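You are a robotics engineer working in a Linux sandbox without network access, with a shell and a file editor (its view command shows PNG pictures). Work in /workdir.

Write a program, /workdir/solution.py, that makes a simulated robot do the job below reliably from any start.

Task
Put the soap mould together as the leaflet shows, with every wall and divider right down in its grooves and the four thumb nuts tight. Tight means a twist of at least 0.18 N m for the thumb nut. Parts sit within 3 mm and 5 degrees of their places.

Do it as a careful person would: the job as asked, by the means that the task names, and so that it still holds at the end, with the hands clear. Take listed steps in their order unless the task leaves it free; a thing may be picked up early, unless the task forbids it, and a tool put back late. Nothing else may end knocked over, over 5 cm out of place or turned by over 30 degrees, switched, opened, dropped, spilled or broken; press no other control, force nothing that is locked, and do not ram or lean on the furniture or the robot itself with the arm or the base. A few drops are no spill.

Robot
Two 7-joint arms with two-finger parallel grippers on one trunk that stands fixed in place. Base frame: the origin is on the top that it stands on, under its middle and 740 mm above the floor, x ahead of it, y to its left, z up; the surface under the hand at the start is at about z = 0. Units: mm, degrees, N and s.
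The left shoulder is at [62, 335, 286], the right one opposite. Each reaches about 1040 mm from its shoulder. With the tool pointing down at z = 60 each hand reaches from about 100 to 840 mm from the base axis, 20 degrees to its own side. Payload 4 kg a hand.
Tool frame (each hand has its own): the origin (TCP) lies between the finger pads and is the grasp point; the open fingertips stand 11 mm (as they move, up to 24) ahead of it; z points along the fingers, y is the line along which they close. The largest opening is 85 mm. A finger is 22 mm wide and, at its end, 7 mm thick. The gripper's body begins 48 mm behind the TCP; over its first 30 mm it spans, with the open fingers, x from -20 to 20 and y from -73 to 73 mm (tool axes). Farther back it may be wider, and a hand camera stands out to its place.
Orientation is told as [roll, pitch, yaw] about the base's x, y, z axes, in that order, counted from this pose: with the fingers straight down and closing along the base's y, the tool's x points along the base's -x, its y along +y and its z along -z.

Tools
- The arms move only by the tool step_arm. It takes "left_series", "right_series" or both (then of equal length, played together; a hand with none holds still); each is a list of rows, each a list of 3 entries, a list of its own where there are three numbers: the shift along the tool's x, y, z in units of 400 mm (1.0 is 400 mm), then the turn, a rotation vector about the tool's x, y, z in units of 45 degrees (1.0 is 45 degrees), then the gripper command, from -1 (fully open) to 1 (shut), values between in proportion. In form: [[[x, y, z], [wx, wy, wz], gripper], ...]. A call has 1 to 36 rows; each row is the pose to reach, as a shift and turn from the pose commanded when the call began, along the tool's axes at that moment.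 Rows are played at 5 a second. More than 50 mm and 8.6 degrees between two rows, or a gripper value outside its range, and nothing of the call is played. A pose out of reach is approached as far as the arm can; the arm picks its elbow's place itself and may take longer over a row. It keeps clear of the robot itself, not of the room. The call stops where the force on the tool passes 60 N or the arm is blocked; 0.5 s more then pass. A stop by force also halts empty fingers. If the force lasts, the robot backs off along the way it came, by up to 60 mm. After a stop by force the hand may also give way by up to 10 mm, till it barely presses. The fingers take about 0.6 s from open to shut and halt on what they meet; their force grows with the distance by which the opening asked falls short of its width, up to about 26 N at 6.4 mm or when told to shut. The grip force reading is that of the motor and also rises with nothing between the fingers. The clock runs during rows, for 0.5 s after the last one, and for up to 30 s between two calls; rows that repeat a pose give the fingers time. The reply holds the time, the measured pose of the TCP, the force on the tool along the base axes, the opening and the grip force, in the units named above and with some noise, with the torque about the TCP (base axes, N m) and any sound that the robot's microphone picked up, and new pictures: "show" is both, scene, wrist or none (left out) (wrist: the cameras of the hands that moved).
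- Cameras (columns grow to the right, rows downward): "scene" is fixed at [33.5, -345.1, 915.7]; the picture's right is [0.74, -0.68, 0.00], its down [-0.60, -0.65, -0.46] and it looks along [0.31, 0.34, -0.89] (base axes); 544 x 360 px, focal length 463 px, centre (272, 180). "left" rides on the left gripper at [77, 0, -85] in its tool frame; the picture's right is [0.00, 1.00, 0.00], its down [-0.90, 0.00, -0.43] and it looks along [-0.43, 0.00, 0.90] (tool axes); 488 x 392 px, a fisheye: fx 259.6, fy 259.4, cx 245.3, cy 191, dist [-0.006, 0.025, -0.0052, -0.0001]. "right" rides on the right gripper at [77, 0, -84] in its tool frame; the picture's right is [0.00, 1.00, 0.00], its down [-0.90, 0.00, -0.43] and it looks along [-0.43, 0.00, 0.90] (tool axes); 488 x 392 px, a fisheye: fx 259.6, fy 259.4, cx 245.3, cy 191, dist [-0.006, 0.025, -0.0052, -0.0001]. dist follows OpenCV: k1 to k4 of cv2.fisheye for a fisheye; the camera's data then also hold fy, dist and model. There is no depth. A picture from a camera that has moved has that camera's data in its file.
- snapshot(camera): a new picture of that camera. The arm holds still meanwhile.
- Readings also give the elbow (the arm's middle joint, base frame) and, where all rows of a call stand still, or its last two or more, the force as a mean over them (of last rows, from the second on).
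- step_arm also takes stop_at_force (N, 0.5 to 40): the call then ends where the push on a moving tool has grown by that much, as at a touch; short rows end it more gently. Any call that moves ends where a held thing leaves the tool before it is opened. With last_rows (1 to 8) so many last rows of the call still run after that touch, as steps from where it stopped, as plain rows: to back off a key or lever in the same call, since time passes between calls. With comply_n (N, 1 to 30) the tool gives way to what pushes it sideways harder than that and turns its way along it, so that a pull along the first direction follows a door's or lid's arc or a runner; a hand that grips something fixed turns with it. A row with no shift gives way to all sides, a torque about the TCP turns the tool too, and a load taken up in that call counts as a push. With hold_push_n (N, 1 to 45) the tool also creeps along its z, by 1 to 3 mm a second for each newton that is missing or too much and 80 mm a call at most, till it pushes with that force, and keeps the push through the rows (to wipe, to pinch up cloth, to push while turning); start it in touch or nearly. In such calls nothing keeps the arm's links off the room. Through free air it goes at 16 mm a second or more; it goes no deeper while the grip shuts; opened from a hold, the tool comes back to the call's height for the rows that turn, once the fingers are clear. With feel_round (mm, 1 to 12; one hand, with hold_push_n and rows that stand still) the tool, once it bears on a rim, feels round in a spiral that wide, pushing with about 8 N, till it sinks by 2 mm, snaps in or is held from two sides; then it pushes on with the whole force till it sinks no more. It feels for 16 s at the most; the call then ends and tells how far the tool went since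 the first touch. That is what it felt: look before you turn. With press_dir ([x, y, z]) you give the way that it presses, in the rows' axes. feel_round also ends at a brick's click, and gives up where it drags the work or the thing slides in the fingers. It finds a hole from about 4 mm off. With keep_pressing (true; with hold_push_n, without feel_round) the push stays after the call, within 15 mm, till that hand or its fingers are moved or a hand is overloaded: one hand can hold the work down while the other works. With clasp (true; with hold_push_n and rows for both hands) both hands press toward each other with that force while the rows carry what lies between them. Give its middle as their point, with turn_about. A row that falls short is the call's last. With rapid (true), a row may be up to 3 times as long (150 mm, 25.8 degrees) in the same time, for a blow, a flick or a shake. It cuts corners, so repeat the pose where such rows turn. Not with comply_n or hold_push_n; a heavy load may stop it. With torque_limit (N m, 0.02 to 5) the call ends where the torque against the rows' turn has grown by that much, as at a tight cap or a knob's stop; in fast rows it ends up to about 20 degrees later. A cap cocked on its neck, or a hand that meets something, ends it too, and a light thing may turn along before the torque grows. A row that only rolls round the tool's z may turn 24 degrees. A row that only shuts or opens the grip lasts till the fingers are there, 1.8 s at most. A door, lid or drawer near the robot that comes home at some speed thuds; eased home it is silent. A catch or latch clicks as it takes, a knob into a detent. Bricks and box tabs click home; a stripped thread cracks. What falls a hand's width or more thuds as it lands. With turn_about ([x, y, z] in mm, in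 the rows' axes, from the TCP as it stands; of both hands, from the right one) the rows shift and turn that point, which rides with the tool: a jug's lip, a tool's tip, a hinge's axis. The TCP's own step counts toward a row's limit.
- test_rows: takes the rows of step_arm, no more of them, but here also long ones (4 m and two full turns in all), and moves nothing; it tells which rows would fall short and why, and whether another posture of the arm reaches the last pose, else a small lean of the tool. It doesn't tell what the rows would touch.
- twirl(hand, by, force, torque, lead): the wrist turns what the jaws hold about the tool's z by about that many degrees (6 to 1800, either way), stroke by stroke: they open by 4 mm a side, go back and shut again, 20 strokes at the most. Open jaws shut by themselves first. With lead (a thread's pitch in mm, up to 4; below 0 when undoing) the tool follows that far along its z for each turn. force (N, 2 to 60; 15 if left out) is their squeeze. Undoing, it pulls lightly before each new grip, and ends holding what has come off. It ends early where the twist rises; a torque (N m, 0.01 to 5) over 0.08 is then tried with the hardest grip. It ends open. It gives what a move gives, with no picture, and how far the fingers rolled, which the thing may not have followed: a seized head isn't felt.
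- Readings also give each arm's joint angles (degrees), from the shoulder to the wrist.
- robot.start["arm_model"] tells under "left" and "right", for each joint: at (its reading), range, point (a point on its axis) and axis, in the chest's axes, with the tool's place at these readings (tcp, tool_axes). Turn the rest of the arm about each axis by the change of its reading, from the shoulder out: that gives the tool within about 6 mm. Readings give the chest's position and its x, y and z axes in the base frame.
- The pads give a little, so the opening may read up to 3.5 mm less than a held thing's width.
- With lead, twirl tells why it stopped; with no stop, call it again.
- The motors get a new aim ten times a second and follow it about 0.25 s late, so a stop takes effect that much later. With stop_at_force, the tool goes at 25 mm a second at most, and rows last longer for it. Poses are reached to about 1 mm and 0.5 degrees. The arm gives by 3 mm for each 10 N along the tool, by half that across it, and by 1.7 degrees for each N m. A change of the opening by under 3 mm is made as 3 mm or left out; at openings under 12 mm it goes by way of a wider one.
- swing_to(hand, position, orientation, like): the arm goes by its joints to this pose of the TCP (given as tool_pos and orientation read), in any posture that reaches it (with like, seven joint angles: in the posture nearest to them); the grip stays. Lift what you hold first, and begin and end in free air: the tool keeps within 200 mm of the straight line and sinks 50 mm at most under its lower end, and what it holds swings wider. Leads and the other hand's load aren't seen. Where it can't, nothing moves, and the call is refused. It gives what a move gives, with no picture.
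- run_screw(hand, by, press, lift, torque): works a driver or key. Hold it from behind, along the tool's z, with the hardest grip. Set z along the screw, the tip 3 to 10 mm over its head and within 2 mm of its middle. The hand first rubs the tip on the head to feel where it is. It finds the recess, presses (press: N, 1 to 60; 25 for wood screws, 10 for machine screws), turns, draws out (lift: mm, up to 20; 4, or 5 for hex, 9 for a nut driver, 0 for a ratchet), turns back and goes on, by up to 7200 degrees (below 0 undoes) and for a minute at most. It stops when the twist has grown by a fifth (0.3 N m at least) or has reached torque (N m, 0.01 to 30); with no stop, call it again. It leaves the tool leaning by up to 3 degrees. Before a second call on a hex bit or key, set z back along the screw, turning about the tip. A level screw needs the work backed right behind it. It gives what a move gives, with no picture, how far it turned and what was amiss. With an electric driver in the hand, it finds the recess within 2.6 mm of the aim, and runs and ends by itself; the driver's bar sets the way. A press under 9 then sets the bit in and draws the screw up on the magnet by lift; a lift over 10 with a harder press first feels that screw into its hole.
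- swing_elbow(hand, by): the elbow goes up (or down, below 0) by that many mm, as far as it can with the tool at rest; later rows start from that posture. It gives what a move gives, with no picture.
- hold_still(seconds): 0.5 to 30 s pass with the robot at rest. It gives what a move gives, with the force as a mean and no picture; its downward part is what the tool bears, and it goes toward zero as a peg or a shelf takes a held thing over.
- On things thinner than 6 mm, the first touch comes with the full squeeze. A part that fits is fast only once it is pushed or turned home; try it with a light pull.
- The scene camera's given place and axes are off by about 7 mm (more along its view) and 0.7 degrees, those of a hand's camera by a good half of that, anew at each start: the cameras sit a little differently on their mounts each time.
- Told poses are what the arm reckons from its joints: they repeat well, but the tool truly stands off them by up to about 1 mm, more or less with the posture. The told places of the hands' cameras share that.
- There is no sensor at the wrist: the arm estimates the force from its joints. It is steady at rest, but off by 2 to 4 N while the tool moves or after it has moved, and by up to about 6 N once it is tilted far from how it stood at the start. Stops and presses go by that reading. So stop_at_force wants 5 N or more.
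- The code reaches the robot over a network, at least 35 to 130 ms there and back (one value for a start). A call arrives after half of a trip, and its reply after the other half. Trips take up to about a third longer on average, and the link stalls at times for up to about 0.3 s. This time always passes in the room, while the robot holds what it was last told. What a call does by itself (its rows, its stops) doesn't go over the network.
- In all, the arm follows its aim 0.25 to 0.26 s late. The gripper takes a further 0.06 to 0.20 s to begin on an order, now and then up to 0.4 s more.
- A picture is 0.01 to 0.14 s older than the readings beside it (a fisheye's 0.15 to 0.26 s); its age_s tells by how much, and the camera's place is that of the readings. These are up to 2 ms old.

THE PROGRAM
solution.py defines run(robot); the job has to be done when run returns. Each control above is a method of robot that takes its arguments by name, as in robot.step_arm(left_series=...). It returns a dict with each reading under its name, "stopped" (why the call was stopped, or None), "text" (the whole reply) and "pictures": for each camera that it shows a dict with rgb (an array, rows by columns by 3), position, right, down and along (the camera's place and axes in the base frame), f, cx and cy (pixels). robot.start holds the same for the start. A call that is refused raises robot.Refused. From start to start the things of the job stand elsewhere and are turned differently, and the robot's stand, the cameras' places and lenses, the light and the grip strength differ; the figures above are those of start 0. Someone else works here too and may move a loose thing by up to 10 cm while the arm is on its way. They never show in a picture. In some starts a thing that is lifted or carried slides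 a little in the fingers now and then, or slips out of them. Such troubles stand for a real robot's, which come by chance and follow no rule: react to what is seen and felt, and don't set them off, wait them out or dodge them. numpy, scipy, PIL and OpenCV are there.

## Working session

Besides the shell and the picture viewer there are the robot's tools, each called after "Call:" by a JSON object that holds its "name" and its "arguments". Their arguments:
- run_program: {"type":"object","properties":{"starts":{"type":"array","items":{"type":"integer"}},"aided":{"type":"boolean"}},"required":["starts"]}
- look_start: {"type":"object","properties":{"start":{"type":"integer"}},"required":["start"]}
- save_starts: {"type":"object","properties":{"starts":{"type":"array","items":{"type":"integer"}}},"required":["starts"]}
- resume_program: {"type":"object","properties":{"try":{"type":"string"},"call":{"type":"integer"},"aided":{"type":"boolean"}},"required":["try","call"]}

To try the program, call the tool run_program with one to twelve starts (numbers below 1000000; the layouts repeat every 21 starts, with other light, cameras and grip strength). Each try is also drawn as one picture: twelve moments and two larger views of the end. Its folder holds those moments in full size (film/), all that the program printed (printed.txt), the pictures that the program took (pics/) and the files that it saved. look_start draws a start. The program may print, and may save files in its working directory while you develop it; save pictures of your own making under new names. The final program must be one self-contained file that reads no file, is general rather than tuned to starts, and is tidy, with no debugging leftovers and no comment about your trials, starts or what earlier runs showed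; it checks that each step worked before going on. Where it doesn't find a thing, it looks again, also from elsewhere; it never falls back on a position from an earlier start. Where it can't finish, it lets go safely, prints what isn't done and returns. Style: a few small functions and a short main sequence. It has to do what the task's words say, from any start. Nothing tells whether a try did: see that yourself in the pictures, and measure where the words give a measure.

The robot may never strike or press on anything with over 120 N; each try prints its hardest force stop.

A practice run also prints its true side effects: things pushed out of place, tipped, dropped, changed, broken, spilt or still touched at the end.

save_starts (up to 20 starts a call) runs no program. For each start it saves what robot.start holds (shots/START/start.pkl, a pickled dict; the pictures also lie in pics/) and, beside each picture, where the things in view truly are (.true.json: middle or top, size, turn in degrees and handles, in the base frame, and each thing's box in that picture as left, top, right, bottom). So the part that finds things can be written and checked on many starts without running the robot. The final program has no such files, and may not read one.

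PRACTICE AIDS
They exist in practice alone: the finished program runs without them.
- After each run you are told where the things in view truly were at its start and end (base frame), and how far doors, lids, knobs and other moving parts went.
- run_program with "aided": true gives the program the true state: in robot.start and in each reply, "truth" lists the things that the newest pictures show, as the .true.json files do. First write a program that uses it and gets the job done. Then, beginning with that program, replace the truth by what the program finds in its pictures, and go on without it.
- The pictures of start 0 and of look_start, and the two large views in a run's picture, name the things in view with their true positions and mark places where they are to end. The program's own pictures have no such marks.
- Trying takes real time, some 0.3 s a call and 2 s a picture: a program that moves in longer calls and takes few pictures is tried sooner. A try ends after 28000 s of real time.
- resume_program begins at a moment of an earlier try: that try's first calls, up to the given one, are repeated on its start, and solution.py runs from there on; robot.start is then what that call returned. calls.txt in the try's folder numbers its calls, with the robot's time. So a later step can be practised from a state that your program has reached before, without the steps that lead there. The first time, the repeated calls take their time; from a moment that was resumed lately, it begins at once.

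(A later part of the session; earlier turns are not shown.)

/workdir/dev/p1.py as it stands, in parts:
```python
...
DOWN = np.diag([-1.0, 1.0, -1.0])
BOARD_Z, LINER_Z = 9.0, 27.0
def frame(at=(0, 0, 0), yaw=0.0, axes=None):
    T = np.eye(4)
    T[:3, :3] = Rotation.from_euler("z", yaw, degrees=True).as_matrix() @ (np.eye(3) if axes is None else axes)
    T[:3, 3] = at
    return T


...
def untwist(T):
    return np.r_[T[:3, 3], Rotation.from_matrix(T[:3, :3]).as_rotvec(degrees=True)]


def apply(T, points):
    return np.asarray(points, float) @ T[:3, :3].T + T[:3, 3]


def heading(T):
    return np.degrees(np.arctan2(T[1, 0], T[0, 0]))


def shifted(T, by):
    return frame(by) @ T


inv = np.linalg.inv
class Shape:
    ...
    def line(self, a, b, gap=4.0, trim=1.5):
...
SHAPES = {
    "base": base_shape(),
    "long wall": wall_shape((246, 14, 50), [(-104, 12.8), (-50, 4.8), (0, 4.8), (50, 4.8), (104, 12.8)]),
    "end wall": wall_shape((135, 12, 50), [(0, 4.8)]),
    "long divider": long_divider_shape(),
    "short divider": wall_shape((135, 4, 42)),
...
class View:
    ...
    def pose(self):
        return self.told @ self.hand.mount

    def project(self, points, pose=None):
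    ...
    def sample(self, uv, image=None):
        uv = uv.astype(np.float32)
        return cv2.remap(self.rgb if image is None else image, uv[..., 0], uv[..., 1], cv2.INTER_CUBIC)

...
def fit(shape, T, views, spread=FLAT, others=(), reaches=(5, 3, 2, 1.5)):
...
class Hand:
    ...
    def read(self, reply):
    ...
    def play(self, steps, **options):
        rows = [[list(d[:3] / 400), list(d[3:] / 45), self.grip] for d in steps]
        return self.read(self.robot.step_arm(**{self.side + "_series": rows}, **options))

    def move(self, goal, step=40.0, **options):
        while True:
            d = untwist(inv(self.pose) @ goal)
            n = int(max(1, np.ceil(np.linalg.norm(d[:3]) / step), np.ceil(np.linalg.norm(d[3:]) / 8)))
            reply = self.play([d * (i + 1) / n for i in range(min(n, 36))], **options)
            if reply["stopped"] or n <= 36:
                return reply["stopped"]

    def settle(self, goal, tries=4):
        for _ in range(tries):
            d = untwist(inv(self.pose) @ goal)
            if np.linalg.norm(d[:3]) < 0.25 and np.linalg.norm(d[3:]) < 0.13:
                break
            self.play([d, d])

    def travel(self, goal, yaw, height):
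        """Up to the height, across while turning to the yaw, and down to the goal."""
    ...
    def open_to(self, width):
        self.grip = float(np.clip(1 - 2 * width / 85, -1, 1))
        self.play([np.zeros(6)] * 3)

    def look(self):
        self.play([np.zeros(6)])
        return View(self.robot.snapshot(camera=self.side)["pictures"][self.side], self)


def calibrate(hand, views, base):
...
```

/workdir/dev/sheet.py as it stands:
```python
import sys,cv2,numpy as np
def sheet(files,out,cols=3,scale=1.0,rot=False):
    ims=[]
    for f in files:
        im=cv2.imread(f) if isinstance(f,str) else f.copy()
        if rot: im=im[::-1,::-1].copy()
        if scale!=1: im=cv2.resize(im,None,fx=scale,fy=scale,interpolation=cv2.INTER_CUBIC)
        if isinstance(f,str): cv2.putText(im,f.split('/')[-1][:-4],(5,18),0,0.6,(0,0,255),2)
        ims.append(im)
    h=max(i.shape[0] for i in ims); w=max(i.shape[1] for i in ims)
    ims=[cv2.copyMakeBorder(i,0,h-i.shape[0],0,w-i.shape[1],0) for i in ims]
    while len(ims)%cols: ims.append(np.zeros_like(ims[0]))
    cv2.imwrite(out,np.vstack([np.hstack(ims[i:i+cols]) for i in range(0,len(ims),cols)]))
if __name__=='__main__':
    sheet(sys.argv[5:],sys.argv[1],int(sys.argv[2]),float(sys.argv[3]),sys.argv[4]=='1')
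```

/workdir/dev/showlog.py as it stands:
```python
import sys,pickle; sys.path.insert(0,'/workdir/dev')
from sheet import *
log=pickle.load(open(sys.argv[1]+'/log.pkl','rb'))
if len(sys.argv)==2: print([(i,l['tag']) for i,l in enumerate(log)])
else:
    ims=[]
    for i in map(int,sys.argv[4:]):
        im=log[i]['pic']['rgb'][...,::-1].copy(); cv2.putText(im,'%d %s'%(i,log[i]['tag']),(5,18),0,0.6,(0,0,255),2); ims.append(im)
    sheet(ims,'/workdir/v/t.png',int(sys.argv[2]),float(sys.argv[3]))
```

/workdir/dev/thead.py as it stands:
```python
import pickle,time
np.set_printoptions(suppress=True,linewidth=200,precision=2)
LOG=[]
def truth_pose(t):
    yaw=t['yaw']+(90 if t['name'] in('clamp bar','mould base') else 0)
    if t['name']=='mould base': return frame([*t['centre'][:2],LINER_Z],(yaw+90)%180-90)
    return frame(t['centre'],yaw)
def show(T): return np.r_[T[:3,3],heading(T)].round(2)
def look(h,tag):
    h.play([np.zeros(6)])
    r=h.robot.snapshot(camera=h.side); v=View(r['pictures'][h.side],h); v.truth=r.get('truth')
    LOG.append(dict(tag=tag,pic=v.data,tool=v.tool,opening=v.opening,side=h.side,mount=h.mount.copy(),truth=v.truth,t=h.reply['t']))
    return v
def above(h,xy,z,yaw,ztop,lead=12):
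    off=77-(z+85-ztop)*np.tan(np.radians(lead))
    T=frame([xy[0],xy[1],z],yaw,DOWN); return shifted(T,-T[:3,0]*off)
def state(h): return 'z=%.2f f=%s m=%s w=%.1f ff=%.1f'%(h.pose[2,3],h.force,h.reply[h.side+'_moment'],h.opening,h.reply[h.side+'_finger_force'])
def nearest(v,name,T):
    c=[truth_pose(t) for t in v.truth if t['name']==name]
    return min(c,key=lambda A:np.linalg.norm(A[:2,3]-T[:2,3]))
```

View /workdir/v/t.png

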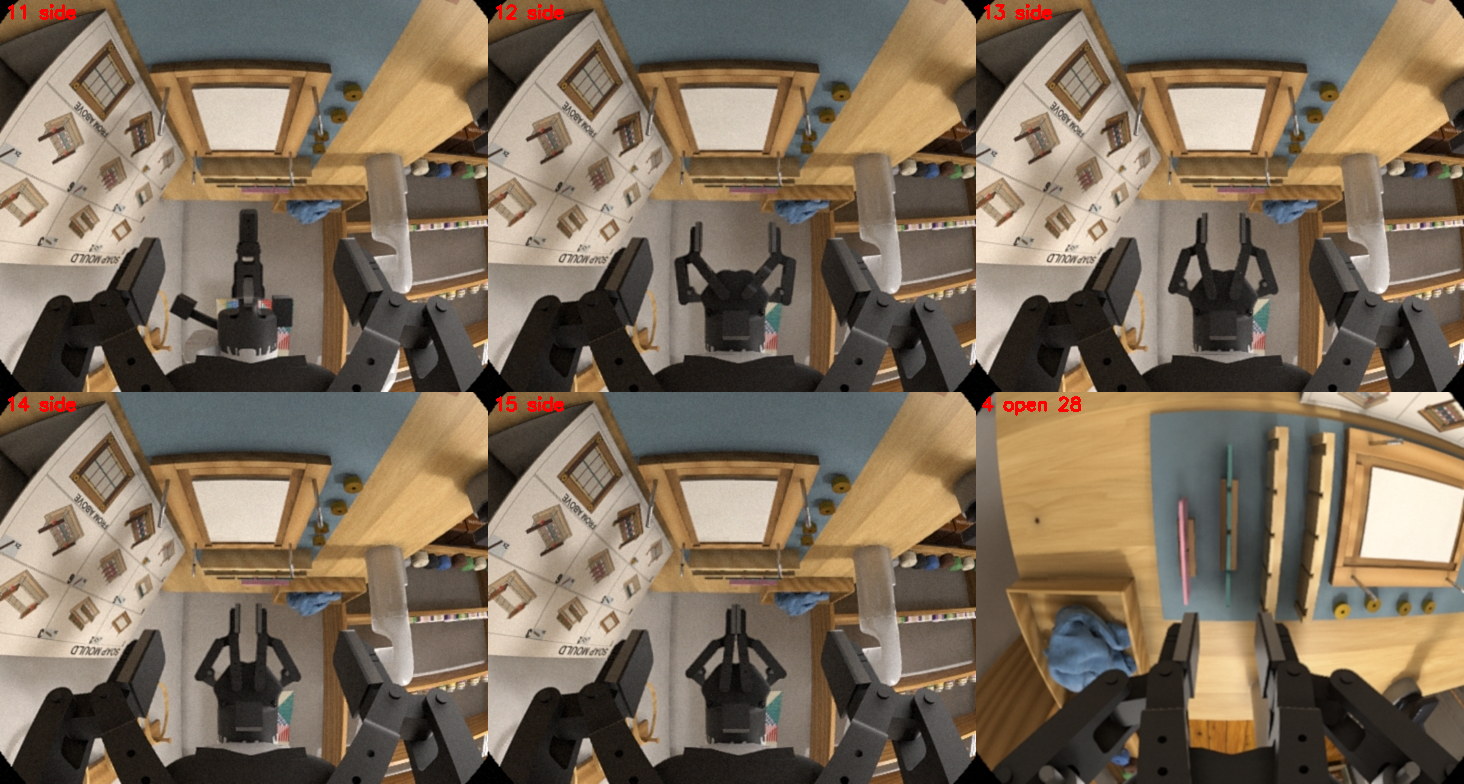

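```bash
cd /workdir; cat > dev/hand1.py <<'E'
import sys,pickle; sys.path.insert(0,'/workdir/dev')
from p1 import *
from sheet import sheet
log=pickle.load(open('/workdir/runs/008_start1/log.pkl','rb'))
class H: pass
def mk(l):
    h=H(); h.pose=l['tool']; h.opening=l['opening']; h.mount=l['mount']; return View(l['pic'],h)
ims=[]
for i,ax in ((11,0),(12,1),(13,1),(14,1)):
    l=log[i]; v=mk(l); T,w=l['other']
    S=2.4
    a,z=np.meshgrid(np.arange(-110,110,1/S),np.arange(-170,40,1/S))
    P=np.zeros(a.shape+(3,)); P[...,ax]=a; P[...,2]=z
    uv=v.project(apply(T,P))
    im=np.clip(255*(np.clip(v.sample(uv),0,255)/255)**0.55,0,255).astype(np.uint8)[...,::-1].copy()
    for g in range(-100,101,20):
        cv2.line(im,(int((g+110)*S),0),(int((g+110)*S),im.shape[0]),(0,255,255),1); cv2.putText(im,str(g),(int((g+110)*S)-10,12),0,0.4,(0,0,255),1)
    for g in range(-160,40,20):
        cv2.line(im,(0,int((g+170)*S)),(im.shape[1],int((g+170)*S)),(0,255,255),1); cv2.putText(im,str(g),(0,int((g+170)*S)),0,0.4,(0,0,255),1)
    cv2.putText(im,'w=%.0f'%w,(50,40),0,0.7,(0,0,255),2)
    ims.append(im); print(apply(inv(T),v.pose[:3,3]))
sheet(ims,'/workdir/v/t.png',2,1)
E
python3 dev/hand1.py
```

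```text
[ -0.3633923  322.86167398 -35.13655388]
[ 3.22540296e+02 -1.26090239e-01 -3.53629926e+01]
[322.53314066   2.12607805 -35.46298025]
[323.23329125  -1.59278848 -36.26420347]
```

View /workdir/v/t.png

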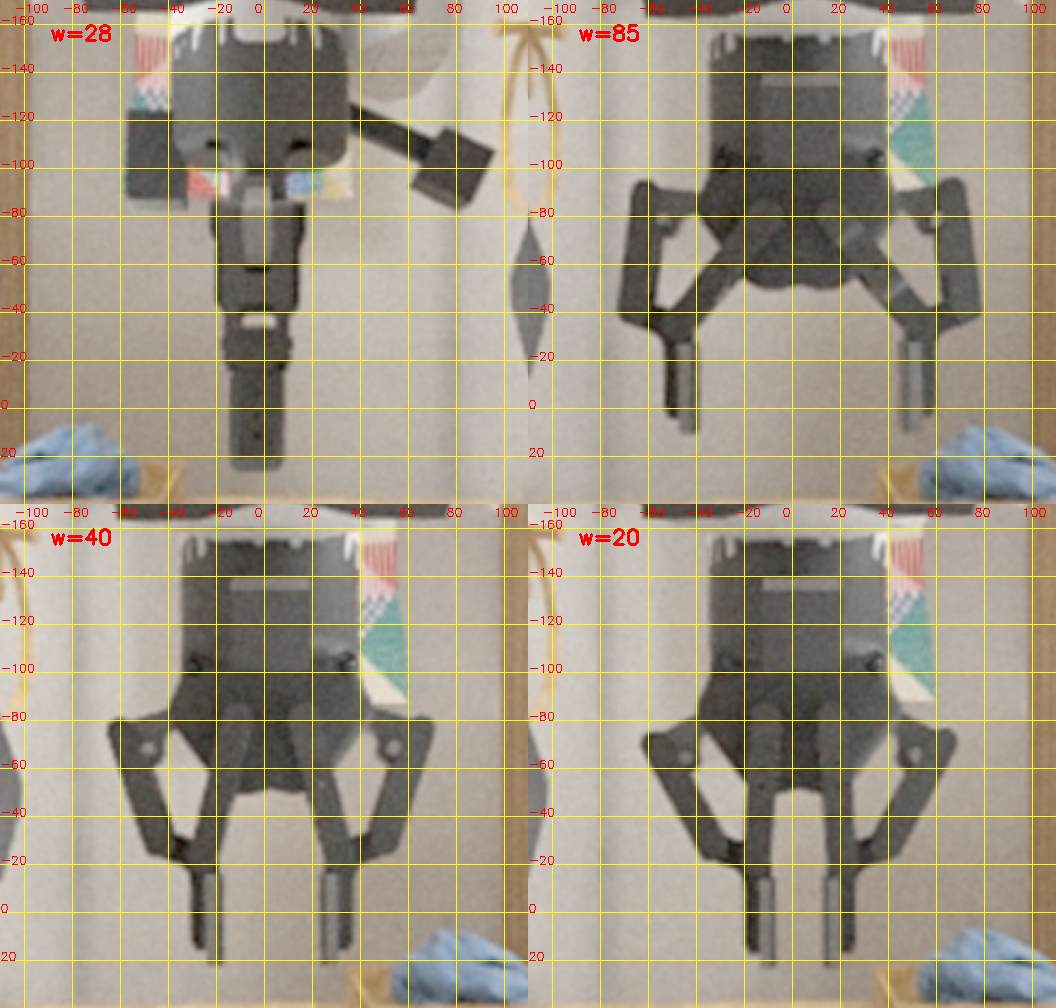

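```bash
cd /workdir; grep -v '^\.$' runs/008_start16/printed.txt | head -50; ls runs/008_start16 runs/008_start16/pics; cat runs/008_start16/calls.txt | cut -c1-200 | tail -40; python3 dev/showlog.py runs/008_start16
```

```text
left [ 0.43  5.34 -4.35 -0.35  0.24 -0.43] [409.94 139.83  27.    -0.1 ] 0.9939577039274925
nut [254.95 245.18  17.   -90.  ] 1.0
real 58.02950978279114
                                                                                                                                                                                                                                                                                                                                                                                                                                                                                                                                                                                                                                                                                                                                                                                                                                                                                                                                                                                                                                                                                                                                                                                                                                                                                                                                                                                                                                                                                                                                                                                                                                                                
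Traceback (most recent call last):
  File "solution.py", line 418, in run
    try: {1:expA,16:expB}.get(n,expC)(robot)
         ~~~~~~~~~~~~~~~~~~~~~~~~~~~~^^^^^^^
  File "solution.py", line 363, in expB
    h.move(shifted(G,(0,0,30))); look(h,'hover nut'); h.move(G,8,stop_at_force=10); h.settle(G); print(state(h)); h.open_to(0); print(state(h))
                                                                                    ~~~~~~~~^^^
  File "solution.py", line 254, in settle
    self.play([d, d])
    ~~~~~~~~~^^^^^^^^
  File "solution.py", line 239, in play
    return self.read(self.robot.step_arm(**{self.side + "_series": rows}, **options))
                     ~~~~~~~~~~~~~~~~~~~^^^^^^^^^^^^^^^^^^^^^^^^^^^^^^^^^^^^^^^^^^^^
Refused: row 1 steps farther than a row can; nothing moved
runs/008_start16:
calls.txt
film
film.png
log.pkl
pics
printed.txt
solution.py

runs/008_start16/pics:
000_left.json
000_left.png
000_right.json
000_right.png
000_scene.json
000_scene.png
003_left.json
003_left.png
007_left.json
007_left.png
010_left.json
010_left.png
015_left.json
015_left.png
020_left.json
020_left.png
023_left.json
023_left.png
1 1.4 s step_arm
2 2.1 s step_arm
3 2.2 s snapshot
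4 5.2 s step_arm
5 5.9 s step_arm
6 6.0 s snapshot
7 8.9 s step_arm
8 9.7 s step_arm
9 9.8 s snapshot
10 10.7 s step_arm
11 12.2 s step_arm
12 13.0 s step_arm
13 13.0 s snapshot
14 14.7 s step_arm
15 20.1 s step_arm
16 20.8 s step_arm
17 20.9 s snapshot
18 22.5 s step_arm
19 23.3 s step_arm
20 23.3 s snapshot
21 24.4 s step_arm
[(0, 'cal'), (1, 'cal'), (2, 'cal'), (3, 'cal'), (4, 'pre nut'), (5, 'hover nut')]
```

```bash
cd /workdir; python3 dev/showlog.py runs/008_start16 2 1.0 4 5; python3 -c "
import pickle,numpy as np
np.set_printoptions(suppress=True,precision=2)
log=pickle.load(open('runs/008_start16/log.pkl','rb'))
for l in log[3:]: print(l['tool'],l['opening'],l['t'])
print([ (t['name'],t['centre']) for t in log[-1]['truth']])
"; ls runs/008_start16/film; cp runs/008_start16/film/$(ls runs/008_start16/film | tail -1) v/u.png
```

```text
[[  1.     0.    -0.   385.1 ]
 [  0.    -1.     0.01 210.  ]
 [ -0.    -0.01  -1.   190.  ]
 [  0.     0.     0.     1.  ]] 85.1 13.0
[[  1.    0.   -0.  218. ]
 [  0.   -1.   -0.  244.1]
 [ -0.    0.   -1.  125.6]
 [  0.    0.    0.    1. ]] 85.1 20.8
[[  1.    -0.    -0.01 225.7 ]
 [ -0.    -1.     0.01 243.9 ]
 [ -0.01  -0.01  -1.   116.  ]
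 [  0.     0.     0.     1.  ]] 40.3 23.3
[('mould base', [410.0, 140.0, 53.0]), ('long wall', [380.0, 370.0, 34.0]), ('end wall', [302.0, -150.0, 34.0]), ('clamp bar', [360.0, -258.0, 25.0]), ('long wall', [380.0, 316.0, 34.0]), ('end wall', [458.0, -150.0, 34.0]), ('clamp bar', [360.0, -312.0, 25.0]), ('long divider', [380.0, 425.0, 30.0]), ('short divider', [306.0, -205.0, 30.0]), ('short divider', [454.0, -205.0, 30.0]), ('short divider', [350.0, 480.0, 30.0]), ('thumb nut', [255.0, 245.0, 17.0]), ('thumb nut', [255.0, 180.0, 17.0]), ('thumb nut', [248.0, 99.0, 17.0]), ('thumb nut', [255.0, 50.0, 17.0]), ('mould board', [380.0, 95.0, 11.0])]
00_0s.png
01_0s.png
02_5s.png
03_5s.png
04_5s.png
05_11s.png
06_11s.png
07_20s.png
08_20s.png
09_20s.png
10_25s.png
11_25s.png
```

View /workdir/v/t.png

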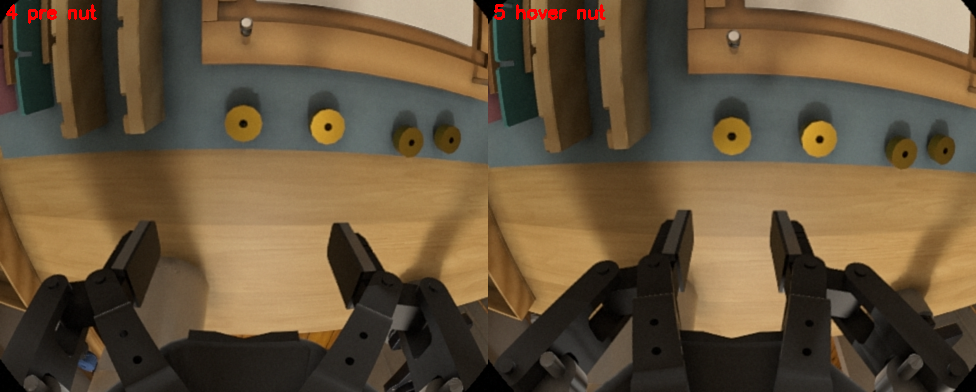

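View /workdir/v/u.png

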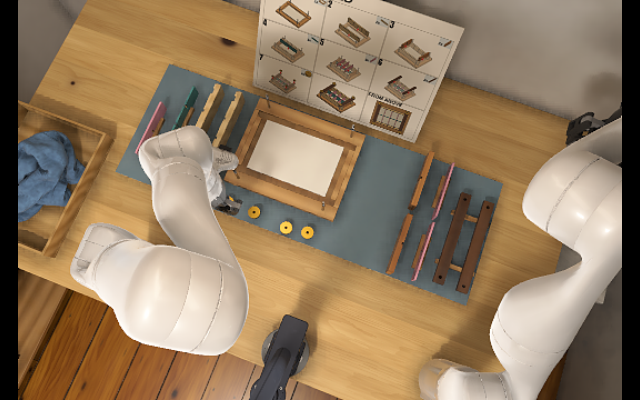

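```bash
cd /workdir; tail -3 runs/007_start13/calls.txt; python3 -c "
import pickle,numpy as np,sys
sys.path.insert(0,'dev')
from p1 import *
np.set_printoptions(suppress=True,precision=3)
log=pickle.load(open('runs/007_start13/log.pkl','rb'))
for s in ('left','right'): print(s,untwist([l for l in log if l['side']==s][-1]['mount']).round(3).tolist())
print([ (t['name'],t['centre'],t['yaw'],t['tilt']) for t in log[-1]['truth']])
print([ (t['name'],t['centre'],t['yaw'],t['tilt']) for t in log[1]['truth'] if 'nut' in t['name']])
"; tail -30 runs/007_start13/printed.txt | cut -c1-260
```

```text
488 585.6 s snapshot
489 587.0 s step_arm
490 590.1 s step_arm
left [-1.921, 0.998, -6.631, 0.026, -0.342, -0.048]
right [-2.265, 4.382, 0.504, -0.411, -0.403, -0.166]
[('mould base', [410.0, 139.0, 53.0], -90.0, 0), ('long wall', [339.0, 140.0, 46.0], -90.0, 0), ('end wall', [411.0, 243.0, 46.0], 179.0, 0), ('clamp bar', [411.0, 243.0, 77.0], -91.0, 0), ('long wall', [481.0, 138.0, 46.0], 90.0, 0), ('end wall', [409.0, 35.0, 46.0], 0.0, 0), ('clamp bar', [408.0, 35.0, 77.0], -90.0, 0), ('long divider', [410.0, 139.0, 48.0], -90.0, 0), ('short divider', [410.0, 139.0, 48.0], 0.0, 0), ('short divider', [409.0, 89.0, 48.0], -1.0, 0), ('short divider', [363.0, 425.0, 30.0], 0.0, 0), ('thumb nut', [238.0, 230.0, 17.0], -107.0, 0), ('thumb nut', [255.0, 180.0, 17.0], -90.0, 0), ('thumb nut', [255.0, 115.0, 17.0], -90.0, 0), ('thumb nut', [255.0, 50.0, 17.0], -90.0, 0), ('mould board', [380.0, 95.0, 11.0], -90.0, 0)]
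[('thumb nut', [238.0, 230.0, 17.0], -107.0, 0), ('thumb nut', [255.0, 180.0, 17.0], -90.0, 0), ('thumb nut', [255.0, 115.0, 17.0], -90.0, 0), ('thumb nut', [255.0, 50.0, 17.0], -90.0, 0)]
 shut z=51.10 f=[-1.  -0.4 -1.2] m=[0.18, -0.3, -0.01] w=4.0 ff=29.7 [ 0.06 -0.05 -0.1   0.    0.4  -0.28]
 lifted z=159.30 f=[-0.1 -0.9  0.1] m=[0.17, -0.24, -0.09] w=4.0 ff=29.8 inhand [-0.7   0.62  0.   -0.   -0.   -0.83] q 0.72
 over: inhand [-0.01 -0.21  0.   -0.   -0.    0.52] q 0.90 base [410.71 140.06  28.    -0.41] q 0.93 truth [([412.0, 89.0, 107.0], 1.0, 0)]
 over: inhand [-0.02 -0.08  0.   -0.   -0.    0.3 ] q 0.96 base [410.58 140.27  28.    -0.51] q 0.94 truth [([411.0, 89.0, 94.0], 0.0, 0)]
 settled [-1.14 -0.06 -0.21  0.    0.1  -0.01] z=115.30 f=[ 0.2 -0.7 -1.4] m=[0.32, -0.2, -0.1] w=4.0 ff=30.4
 down stopped in row 6 (right hand): the force on the tool changed by as much as was asked; the commanded pose now lies on the row's line, as far along as the tool got above seat 41.40 [ -0.25  -0.27 -41.4   -0.     0.5    0.19] z=111.50 f=[ 0.3 -0.5  0. ] m=[
stopped in row 3 (right hand): it sank and bears again, or is held from two sides; the commanded pose is now the measured one ['t: 476.6', "right joints allow a turn about the tool's z of: [170.0, -270.0]", 'the right tool went since the first touch: [-1.7, -1
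 placed [ 4.69 -0.81  8.17 -0.   -5.66 -0.15] q 1.00 base [410.79 140.31  28.    -0.45] q 0.94 truth [([410.0, 139.0, 48.0], 0.0, 1), ([409.0, 89.0, 48.0], -1.0, 1), ([363.0, 425.0, 30.0], 0.0, 0)]
-- clamp bar [ 356.87 -257.31   25.     -0.02] q 0.82
MOVED2 clamp bar [ 356.87 -257.31   25.     -0.02] [ 360. -258.   25.    0.]
 at grasp z=41.70 f=[-0.4 -1.1 -1.7] m=[0.17, -0.18, 0.15] w=38.0 ff=0.1
 shut z=41.80 f=[ 0.1 -0.9 -1.2] m=[0.16, -0.13, 0.11] w=24.0 ff=34.3 [ 0.43 -0.31  0.2   0.1   0.    0.18]
 lifted z=159.80 f=[-0.3 -0.6 -0.8] m=[0.17, -0.19, -0.02] w=24.0 ff=34.1 inhand [ 1.59  0.56  0.   -0.   -0.   -0.13] q 0.84
 over: inhand [-0.51 -0.07  0.   -0.   -0.   -0.01] q 0.79 base [410.67 139.56  28.    -0.4 ] q 0.76 truth [([413.0, 244.0, 118.0], -91.0, 0)]
 over: inhand [ 0.09 -0.08 -0.    0.    0.   -0.08] q 0.75 base [410.78 139.52  28.    -0.43] q 0.70 truth [([414.0, 243.0, 105.0], -90.0, 0)]
 settled [ 0.77 -0.49  0.2  -0.2   0.2  -0.39] z=122.60 f=[-0.3 -1.1 -0.3] m=[0.17, -0.19, -0.1] w=24.0 ff=34.0
 down stopped in row 7 (right hand): the force on the tool changed by as much as was asked; the commanded pose now lies on the row's line, as far along as the tool got above seat 28.00 [  0.57  -0.33 -28.    -0.2    0.2   -0.39] z=120.80 f=[-1.  -1.3  0.8] m=[
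stopped in row 3 (right hand): it sank and bears again, or is held from two sides; the commanded pose is now the measured one ['t: 529.0', "right joints allow a turn about the tool's z of: [130.0, -250.0]", 'the right tool went since the first touch: [-3.5, -0
 placed [ 0.91  0.2   2.22 -0.   -0.07 -0.53] q 0.83 base [410.58 139.81  28.    -0.42] q 0.95 truth [([411.0, 243.0, 77.0], -91.0, 0), ([360.0, -312.0, 25.0], -90.0, 0)]
-- clamp bar [ 356.94 -311.49   25.     -0.16] q 0.87
MOVED2 clamp bar [ 356.94 -311.49   25.     -0.16] [ 360. -312.   25.    0.]
 at grasp z=42.10 f=[-0.9 -0.5 -0.7] m=[0.09, -0.29, 0.01] w=38.0 ff=0.1
 shut z=42.00 f=[-0.8 -0.9 -0.5] m=[0.12, -0.27, -0.01] w=24.0 ff=33.9 [ 0.36 -0.09  0.    0.1  -0.   -0.06]
 lifted z=160.20 f=[-0.3  0.4 -2. ] m=[0.04, -0.15, -0.02] w=24.0 ff=34.4 inhand [ 1.6   0.51  0.   -0.   -0.   -0.16] q 0.78
 over: inhand [-0.06 -0.32  0.   -0.   -0.    0.15] q 0.76 base [410.78 143.3   28.    -0.42] q 0.73 truth [([411.0, 34.0, 119.0], -90.0, 0)]
 over: inhand [-0.    0.03  0.   -0.   -0.    0.05] q 0.77 base [410.62 140.31  28.    -0.45] q 0.80 truth [([412.0, 40.0, 106.0], -91.0, 0)]
 settled [ 0.59  0.59  0.3  -0.1  -0.1   0.17] z=122.70 f=[-0.9 -0.3 -1.1] m=[-0.04, -0.29, 0.0] w=24.0 ff=34.0
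 down stopped in row 7 (right hand): the force on the tool changed by as much as was asked; the commanded pose now lies on the row's line, as far along as the tool got above seat 26.90 [  0.59   0.35 -26.9   -0.1    0.     0.27] z=119.90 f=[-0.4 -1.1  0.2] m=[
stopped in row 3 (right hand): it sank and bears again, or is held from two sides; the commanded pose is now the measured one ['t: 580.3', "right joints allow a turn about the tool's z of: [180.0, -270.0]", 'the right tool went since the first touch: [-3.9, -0
 placed [-0.2  -1.04  1.48  0.    0.46  0.16] q 0.77 base [410.54 140.39  28.    -0.48] q 0.98 truth [([411.0, 243.0, 77.0], -91.0, 0), ([408.0, 35.0, 77.0], -90.0, 0)]
```

```bash
cd /workdir; python3 -c "
import json,glob
for s in range(21):
    seen={}
    for c in ('scene','left','right'):
        d=json.load(open(f'shots/{s}/pics/000_{c}.true.json'))
        d=d if isinstance(d,list) else d.get('things',d)
        for t in d: seen[(t['name'],tuple(t['centre']))]=t
    b=[t for t in seen.values() if t['name']=='mould base'][0]
    print(s,[int(x) for x in b['centre'][:2]],b['yaw'],[(*[int(x) for x in t['centre']],t['tilt']) for t in seen.values() if 'nut' in t['name']])
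"
```

```text
0 [405, 139] -89.0 [(208, 270, 13, 90), (249, 177, 17, 0), (255, 129, 17, 0), (251, 47, 17, 0)]
1 [410, 140] -90.0 [(255, 245, 17, 0), (265, 188, 17, 0), (255, 115, 17, 0), (255, 50, 17, 0)]
2 [410, 140] -90.0 [(255, 245, 17, 0), (255, 180, 17, 0), (255, 115, 17, 0), (255, 50, 17, 0)]
3 [310, 140] -90.0 [(121, 259, 12, 44), (142, 208, 17, 0), (121, 117, 12, 50), (132, 57, 17, 0)]
4 [310, 140] -90.0 [(155, 245, 17, 0), (122, 184, 12, 44), (170, 118, 17, 0), (131, 58, 17, 0)]
5 [410, 140] -90.0 [(255, 245, 17, 0), (255, 180, 17, 0), (221, 96, 11, 45), (234, 39, 17, 0)]
6 [401, 146] 92.0 [(235, 238, 17, 0), (255, 180, 17, 0), (233, 131, 17, 0), (255, 50, 17, 0)]
7 [403, 141] -90.0 [(226, 245, 17, 0), (248, 180, 17, 0), (231, 111, 17, 0), (249, 50, 17, 0)]
8 [360, 140] -90.0 [(207, 260, 17, 0), (205, 180, 17, 0), (205, 115, 17, 0), (209, 68, 17, 0)]
9 [408, 134] -91.0 [(222, 254, 12, 52), (234, 161, 17, 0), (213, 91, 13, 90), (252, 46, 17, 0)]
10 [360, 140] -90.0 [(205, 245, 17, 0), (205, 180, 17, 0), (170, 124, 10, 14), (205, 50, 17, 0)]
11 [360, 140] -90.0 [(205, 245, 17, 0), (187, 186, 17, 0), (193, 136, 17, 0), (205, 50, 17, 0)]
12 [410, 138] -90.0 [(255, 243, 17, 0), (255, 178, 17, 0), (238, 136, 17, 0), (249, 55, 17, 0)]
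13 [410, 140] -90.0 [(238, 230, 17, 0), (255, 180, 17, 0), (255, 115, 17, 0), (255, 50, 17, 0)]
14 [405, 144] -91.0 [(259, 234, 17, 0), (251, 187, 17, 0), (235, 116, 17, 0), (213, 60, 10, 13)]
15 [410, 140] -90.0 [(255, 245, 17, 0), (255, 180, 17, 0), (266, 113, 17, 0), (255, 50, 17, 0)]
16 [410, 140] -90.0 [(255, 245, 17, 0), (255, 180, 17, 0), (248, 99, 17, 0), (255, 50, 17, 0)]
17 [410, 140] -90.0 [(270, 264, 17, 0), (240, 183, 17, 0), (255, 115, 17, 0), (259, 73, 17, 0)]
18 [310, 140] -90.0 [(121, 232, 12, 41), (155, 180, 17, 0), (121, 120, 10, 15), (155, 50, 17, 0)]
19 [404, 146] -90.0 [(249, 250, 17, 0), (249, 185, 17, 0), (253, 138, 17, 0), (250, 55, 17, 0)]
20 [310, 140] -90.0 [(155, 245, 17, 0), (134, 170, 17, 0), (121, 105, 11, 43), (155, 50, 17, 0)]
```

```bash
cd /workdir; cat > dev/t3.py <<'E'
import os
def extra(r): return [l for l in r['text'].split('\n') if not l.startswith(('left_','right_','chest','left joints','right joints'))]
def span(h,T): return np.linalg.norm(apply(T,[0,0,-309.5])-[60,335*h.sense,286])
def test(h,T):
    d=untwist(inv(h.pose)@T); n=int(max(1,np.ceil(np.linalg.norm(d[3:])/60)))
    return h.robot.test_rows(**{h.side+'_series':[[list(d[:3]/400*(i+1)/n),list(d[3:]/45*(i+1)/n),h.grip] for i in range(n)]})['text'][:230]
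def nuts_of(v): return [(t['centre'],t['yaw'],t['tilt']) for t in v.truth if t['name']=='thumb nut' and t['centre'][2]>30]
def expN(robot,n):
    L,R=Hand(robot,'left'),Hand(robot,'right')
    tr=robot.start['truth']; get=lambda n:[truth_pose(t) for t in tr if t['name']==n]
    h=L
    base=get('mould base')[0]; vs=[]
    for yaw,dx,dy,z in ((0,0,0,190),(90,50,0,150),(180,0,-70,150),(180,0,70,190)):
        h.travel(above(h,base[:2,3]+[dx,dy],z,h.sense*yaw,LINER_Z),h.sense*yaw,z); vs.append(look(h,'cal'))
    base,q=calibrate(h,vs,base); print(h.side,untwist(h.mount),show(base),q)
    s=SHAPES['thumb nut']
    nuts=sorted([T for T in get('thumb nut') if T[2,3]==17],key=lambda T:T[1,3])
    plan={16:((0,0),(0.8,0)),2:((1.5,0),(0,1.2)),15:((0,0),(2.5,0))}[n]
    for k,(T,rod) in enumerate(zip(nuts,((-94,-104),(94,104)))):
        h.grip=-1.
        h.travel(above(h,T[:2,3],110,180,25,5),180,160); v=look(h,'pre nut'); T,q=fit(s,nearest(v,'thumb nut',T),[v],(9,9,0,0,0,0)); print('nut',show(T),q)
        G=frame([T[0,3],T[1,3],34.5],180,DOWN); h.grip=1-2*40/85
        h.move(shifted(G,(0,0,30))); look(h,'hover nut'); print(h.move(G,8,stop_at_force=10)); h.settle(G); h.open_to(0); print(state(h))
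        held=inv(h.pose)@T; look(h,'grip nut')
        P=base@frame([*rod,97-LINER_Z+8])@frame(yaw=heading(T))@inv(held)
        h.travel(shifted(P,(0,0,12)),180,150); v=look(h,'over rod')
        base,q=fit(SHAPES['base'],base,[v]); print(show(base),q,untwist(held),nuts_of(v))
        P=base@frame([*rod,97-LINER_Z+8])@frame(yaw=heading(T))@inv(held); P=shifted(P,(*plan[k],0))
        h.move(shifted(P,(0,0,3))); h.settle(shifted(P,(0,0,3)))
        st=h.move(shifted(P,(0,0,-10)),1,stop_at_force=6); print('down',bool(st),'rel',untwist(inv(P)@h.pose),state(h))
        print(nuts_of(look(h,'on rod')))
        if n!=16:
            r=h.play([np.zeros(6)]*3,hold_push_n=6,feel_round=3); print(extra(r),untwist(inv(P)@h.pose),state(h))
        for by,lead in {16:((360,1.0),(720,1.0),(1800,1.0)),2:((360,2.0),(720,2.0)),15:((-360,-1.0),(720,1.5))}[n][:3 if k==0 else 1]:
            t0=time.time(); r=h.read(robot.twirl(hand='left',by=by,lead=lead,force=15,torque=0.25)); print(by,lead,extra(r),untwist(inv(P)@h.pose),state(h),'real %.0f'%(time.time()-t0))
            v=look(h,'twirled'); print(nuts_of(v),[(t['centre'],t['yaw']) for t in v.truth if t['name']=='mould base'][:1])
        h.open_to(45); h.move(shifted(h.pose,(0,0,40)))
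def expH(robot):
    L,R=Hand(robot,'left'),Hand(robot,'right')
    L.travel(frame([400,200,250],180,DOWN),180,250); R.travel(frame([400,-200,250],-180,DOWN),-180,250)
    rx=lambda a:Rotation.from_euler('x',a,degrees=True).as_matrix()
    for first,second in ((L,R),):
        C=np.array([400,0,200.])
        A=frame(C+[-25,0,0],axes=rx(-45)@frame(yaw=180,axes=DOWN)[:3,:3])@frame([0,0,-16])
        B=frame(C+[20,0,0],axes=rx(45)@frame(yaw=180,axes=DOWN)[:3,:3])@frame([0,0,-16])
        L.grip=1-2*42/85; R.grip=1-2*20/85
        print(L.move(A@frame([0,0,-80])),L.move(A)); print(R.move(B@frame([0,0,-90])))
        for dx in (40,20,10,0,-10,-20): print(dx+45,test(R,shifted(B,(dx,0,0))))
        look(R,'approach'); print(R.move(B,10,stop_at_force=10),untwist(inv(B)@R.pose)); look(R,'met'); look(L,'met'); robot.snapshot(camera='scene')
        L.open_to(62); print(L.move(A@frame([0,0,-80])))
def expT(robot):
    L,R=Hand(robot,'left'),Hand(robot,'right')
    L.travel(frame([380,430,260],180,DOWN),180,260); R.travel(frame([300,0,200],-180,DOWN),-180,250)
    R.grip=0.
    for xy in ((121,259),(142,208),(121,117),(132,57),(121,0),(100,200),(80,150),(216,244)):
        for yaw in (-180,-225,-135,-90):
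            print(xy,yaw,[test(R,frame([*xy,z],yaw,DOWN)).replace('every row is in reach','ok').replace('right hand would fall short','')[:110] for z in (130,32)])
    for xy,yaw in (((150,100),-180),((150,200),-180),((125,250),-225)):
        print(R.move(frame([*xy,130],yaw,DOWN)),R.pose[:3,3],R.reply['right_joint angles']); look(R,'tipped'); robot.snapshot(camera='scene')
    R.move(frame([200,100,200],-90,DOWN)); R.move(frame([200,100,200],0,DOWN)); look(R,'post')
def run(robot):
    n=int(os.getcwd().split('start')[-1]); t0=time.time()
    try: expH(robot) if n==1 else expT(robot) if n==3 else expN(robot,n)
    finally:
        pickle.dump(LOG,open('log.pkl','wb')); print('real',time.time()-t0); print(' '*1600)
E
cat dev/p1.py dev/thead.py dev/t3.py > solution.py
```

```text
(no output)
```

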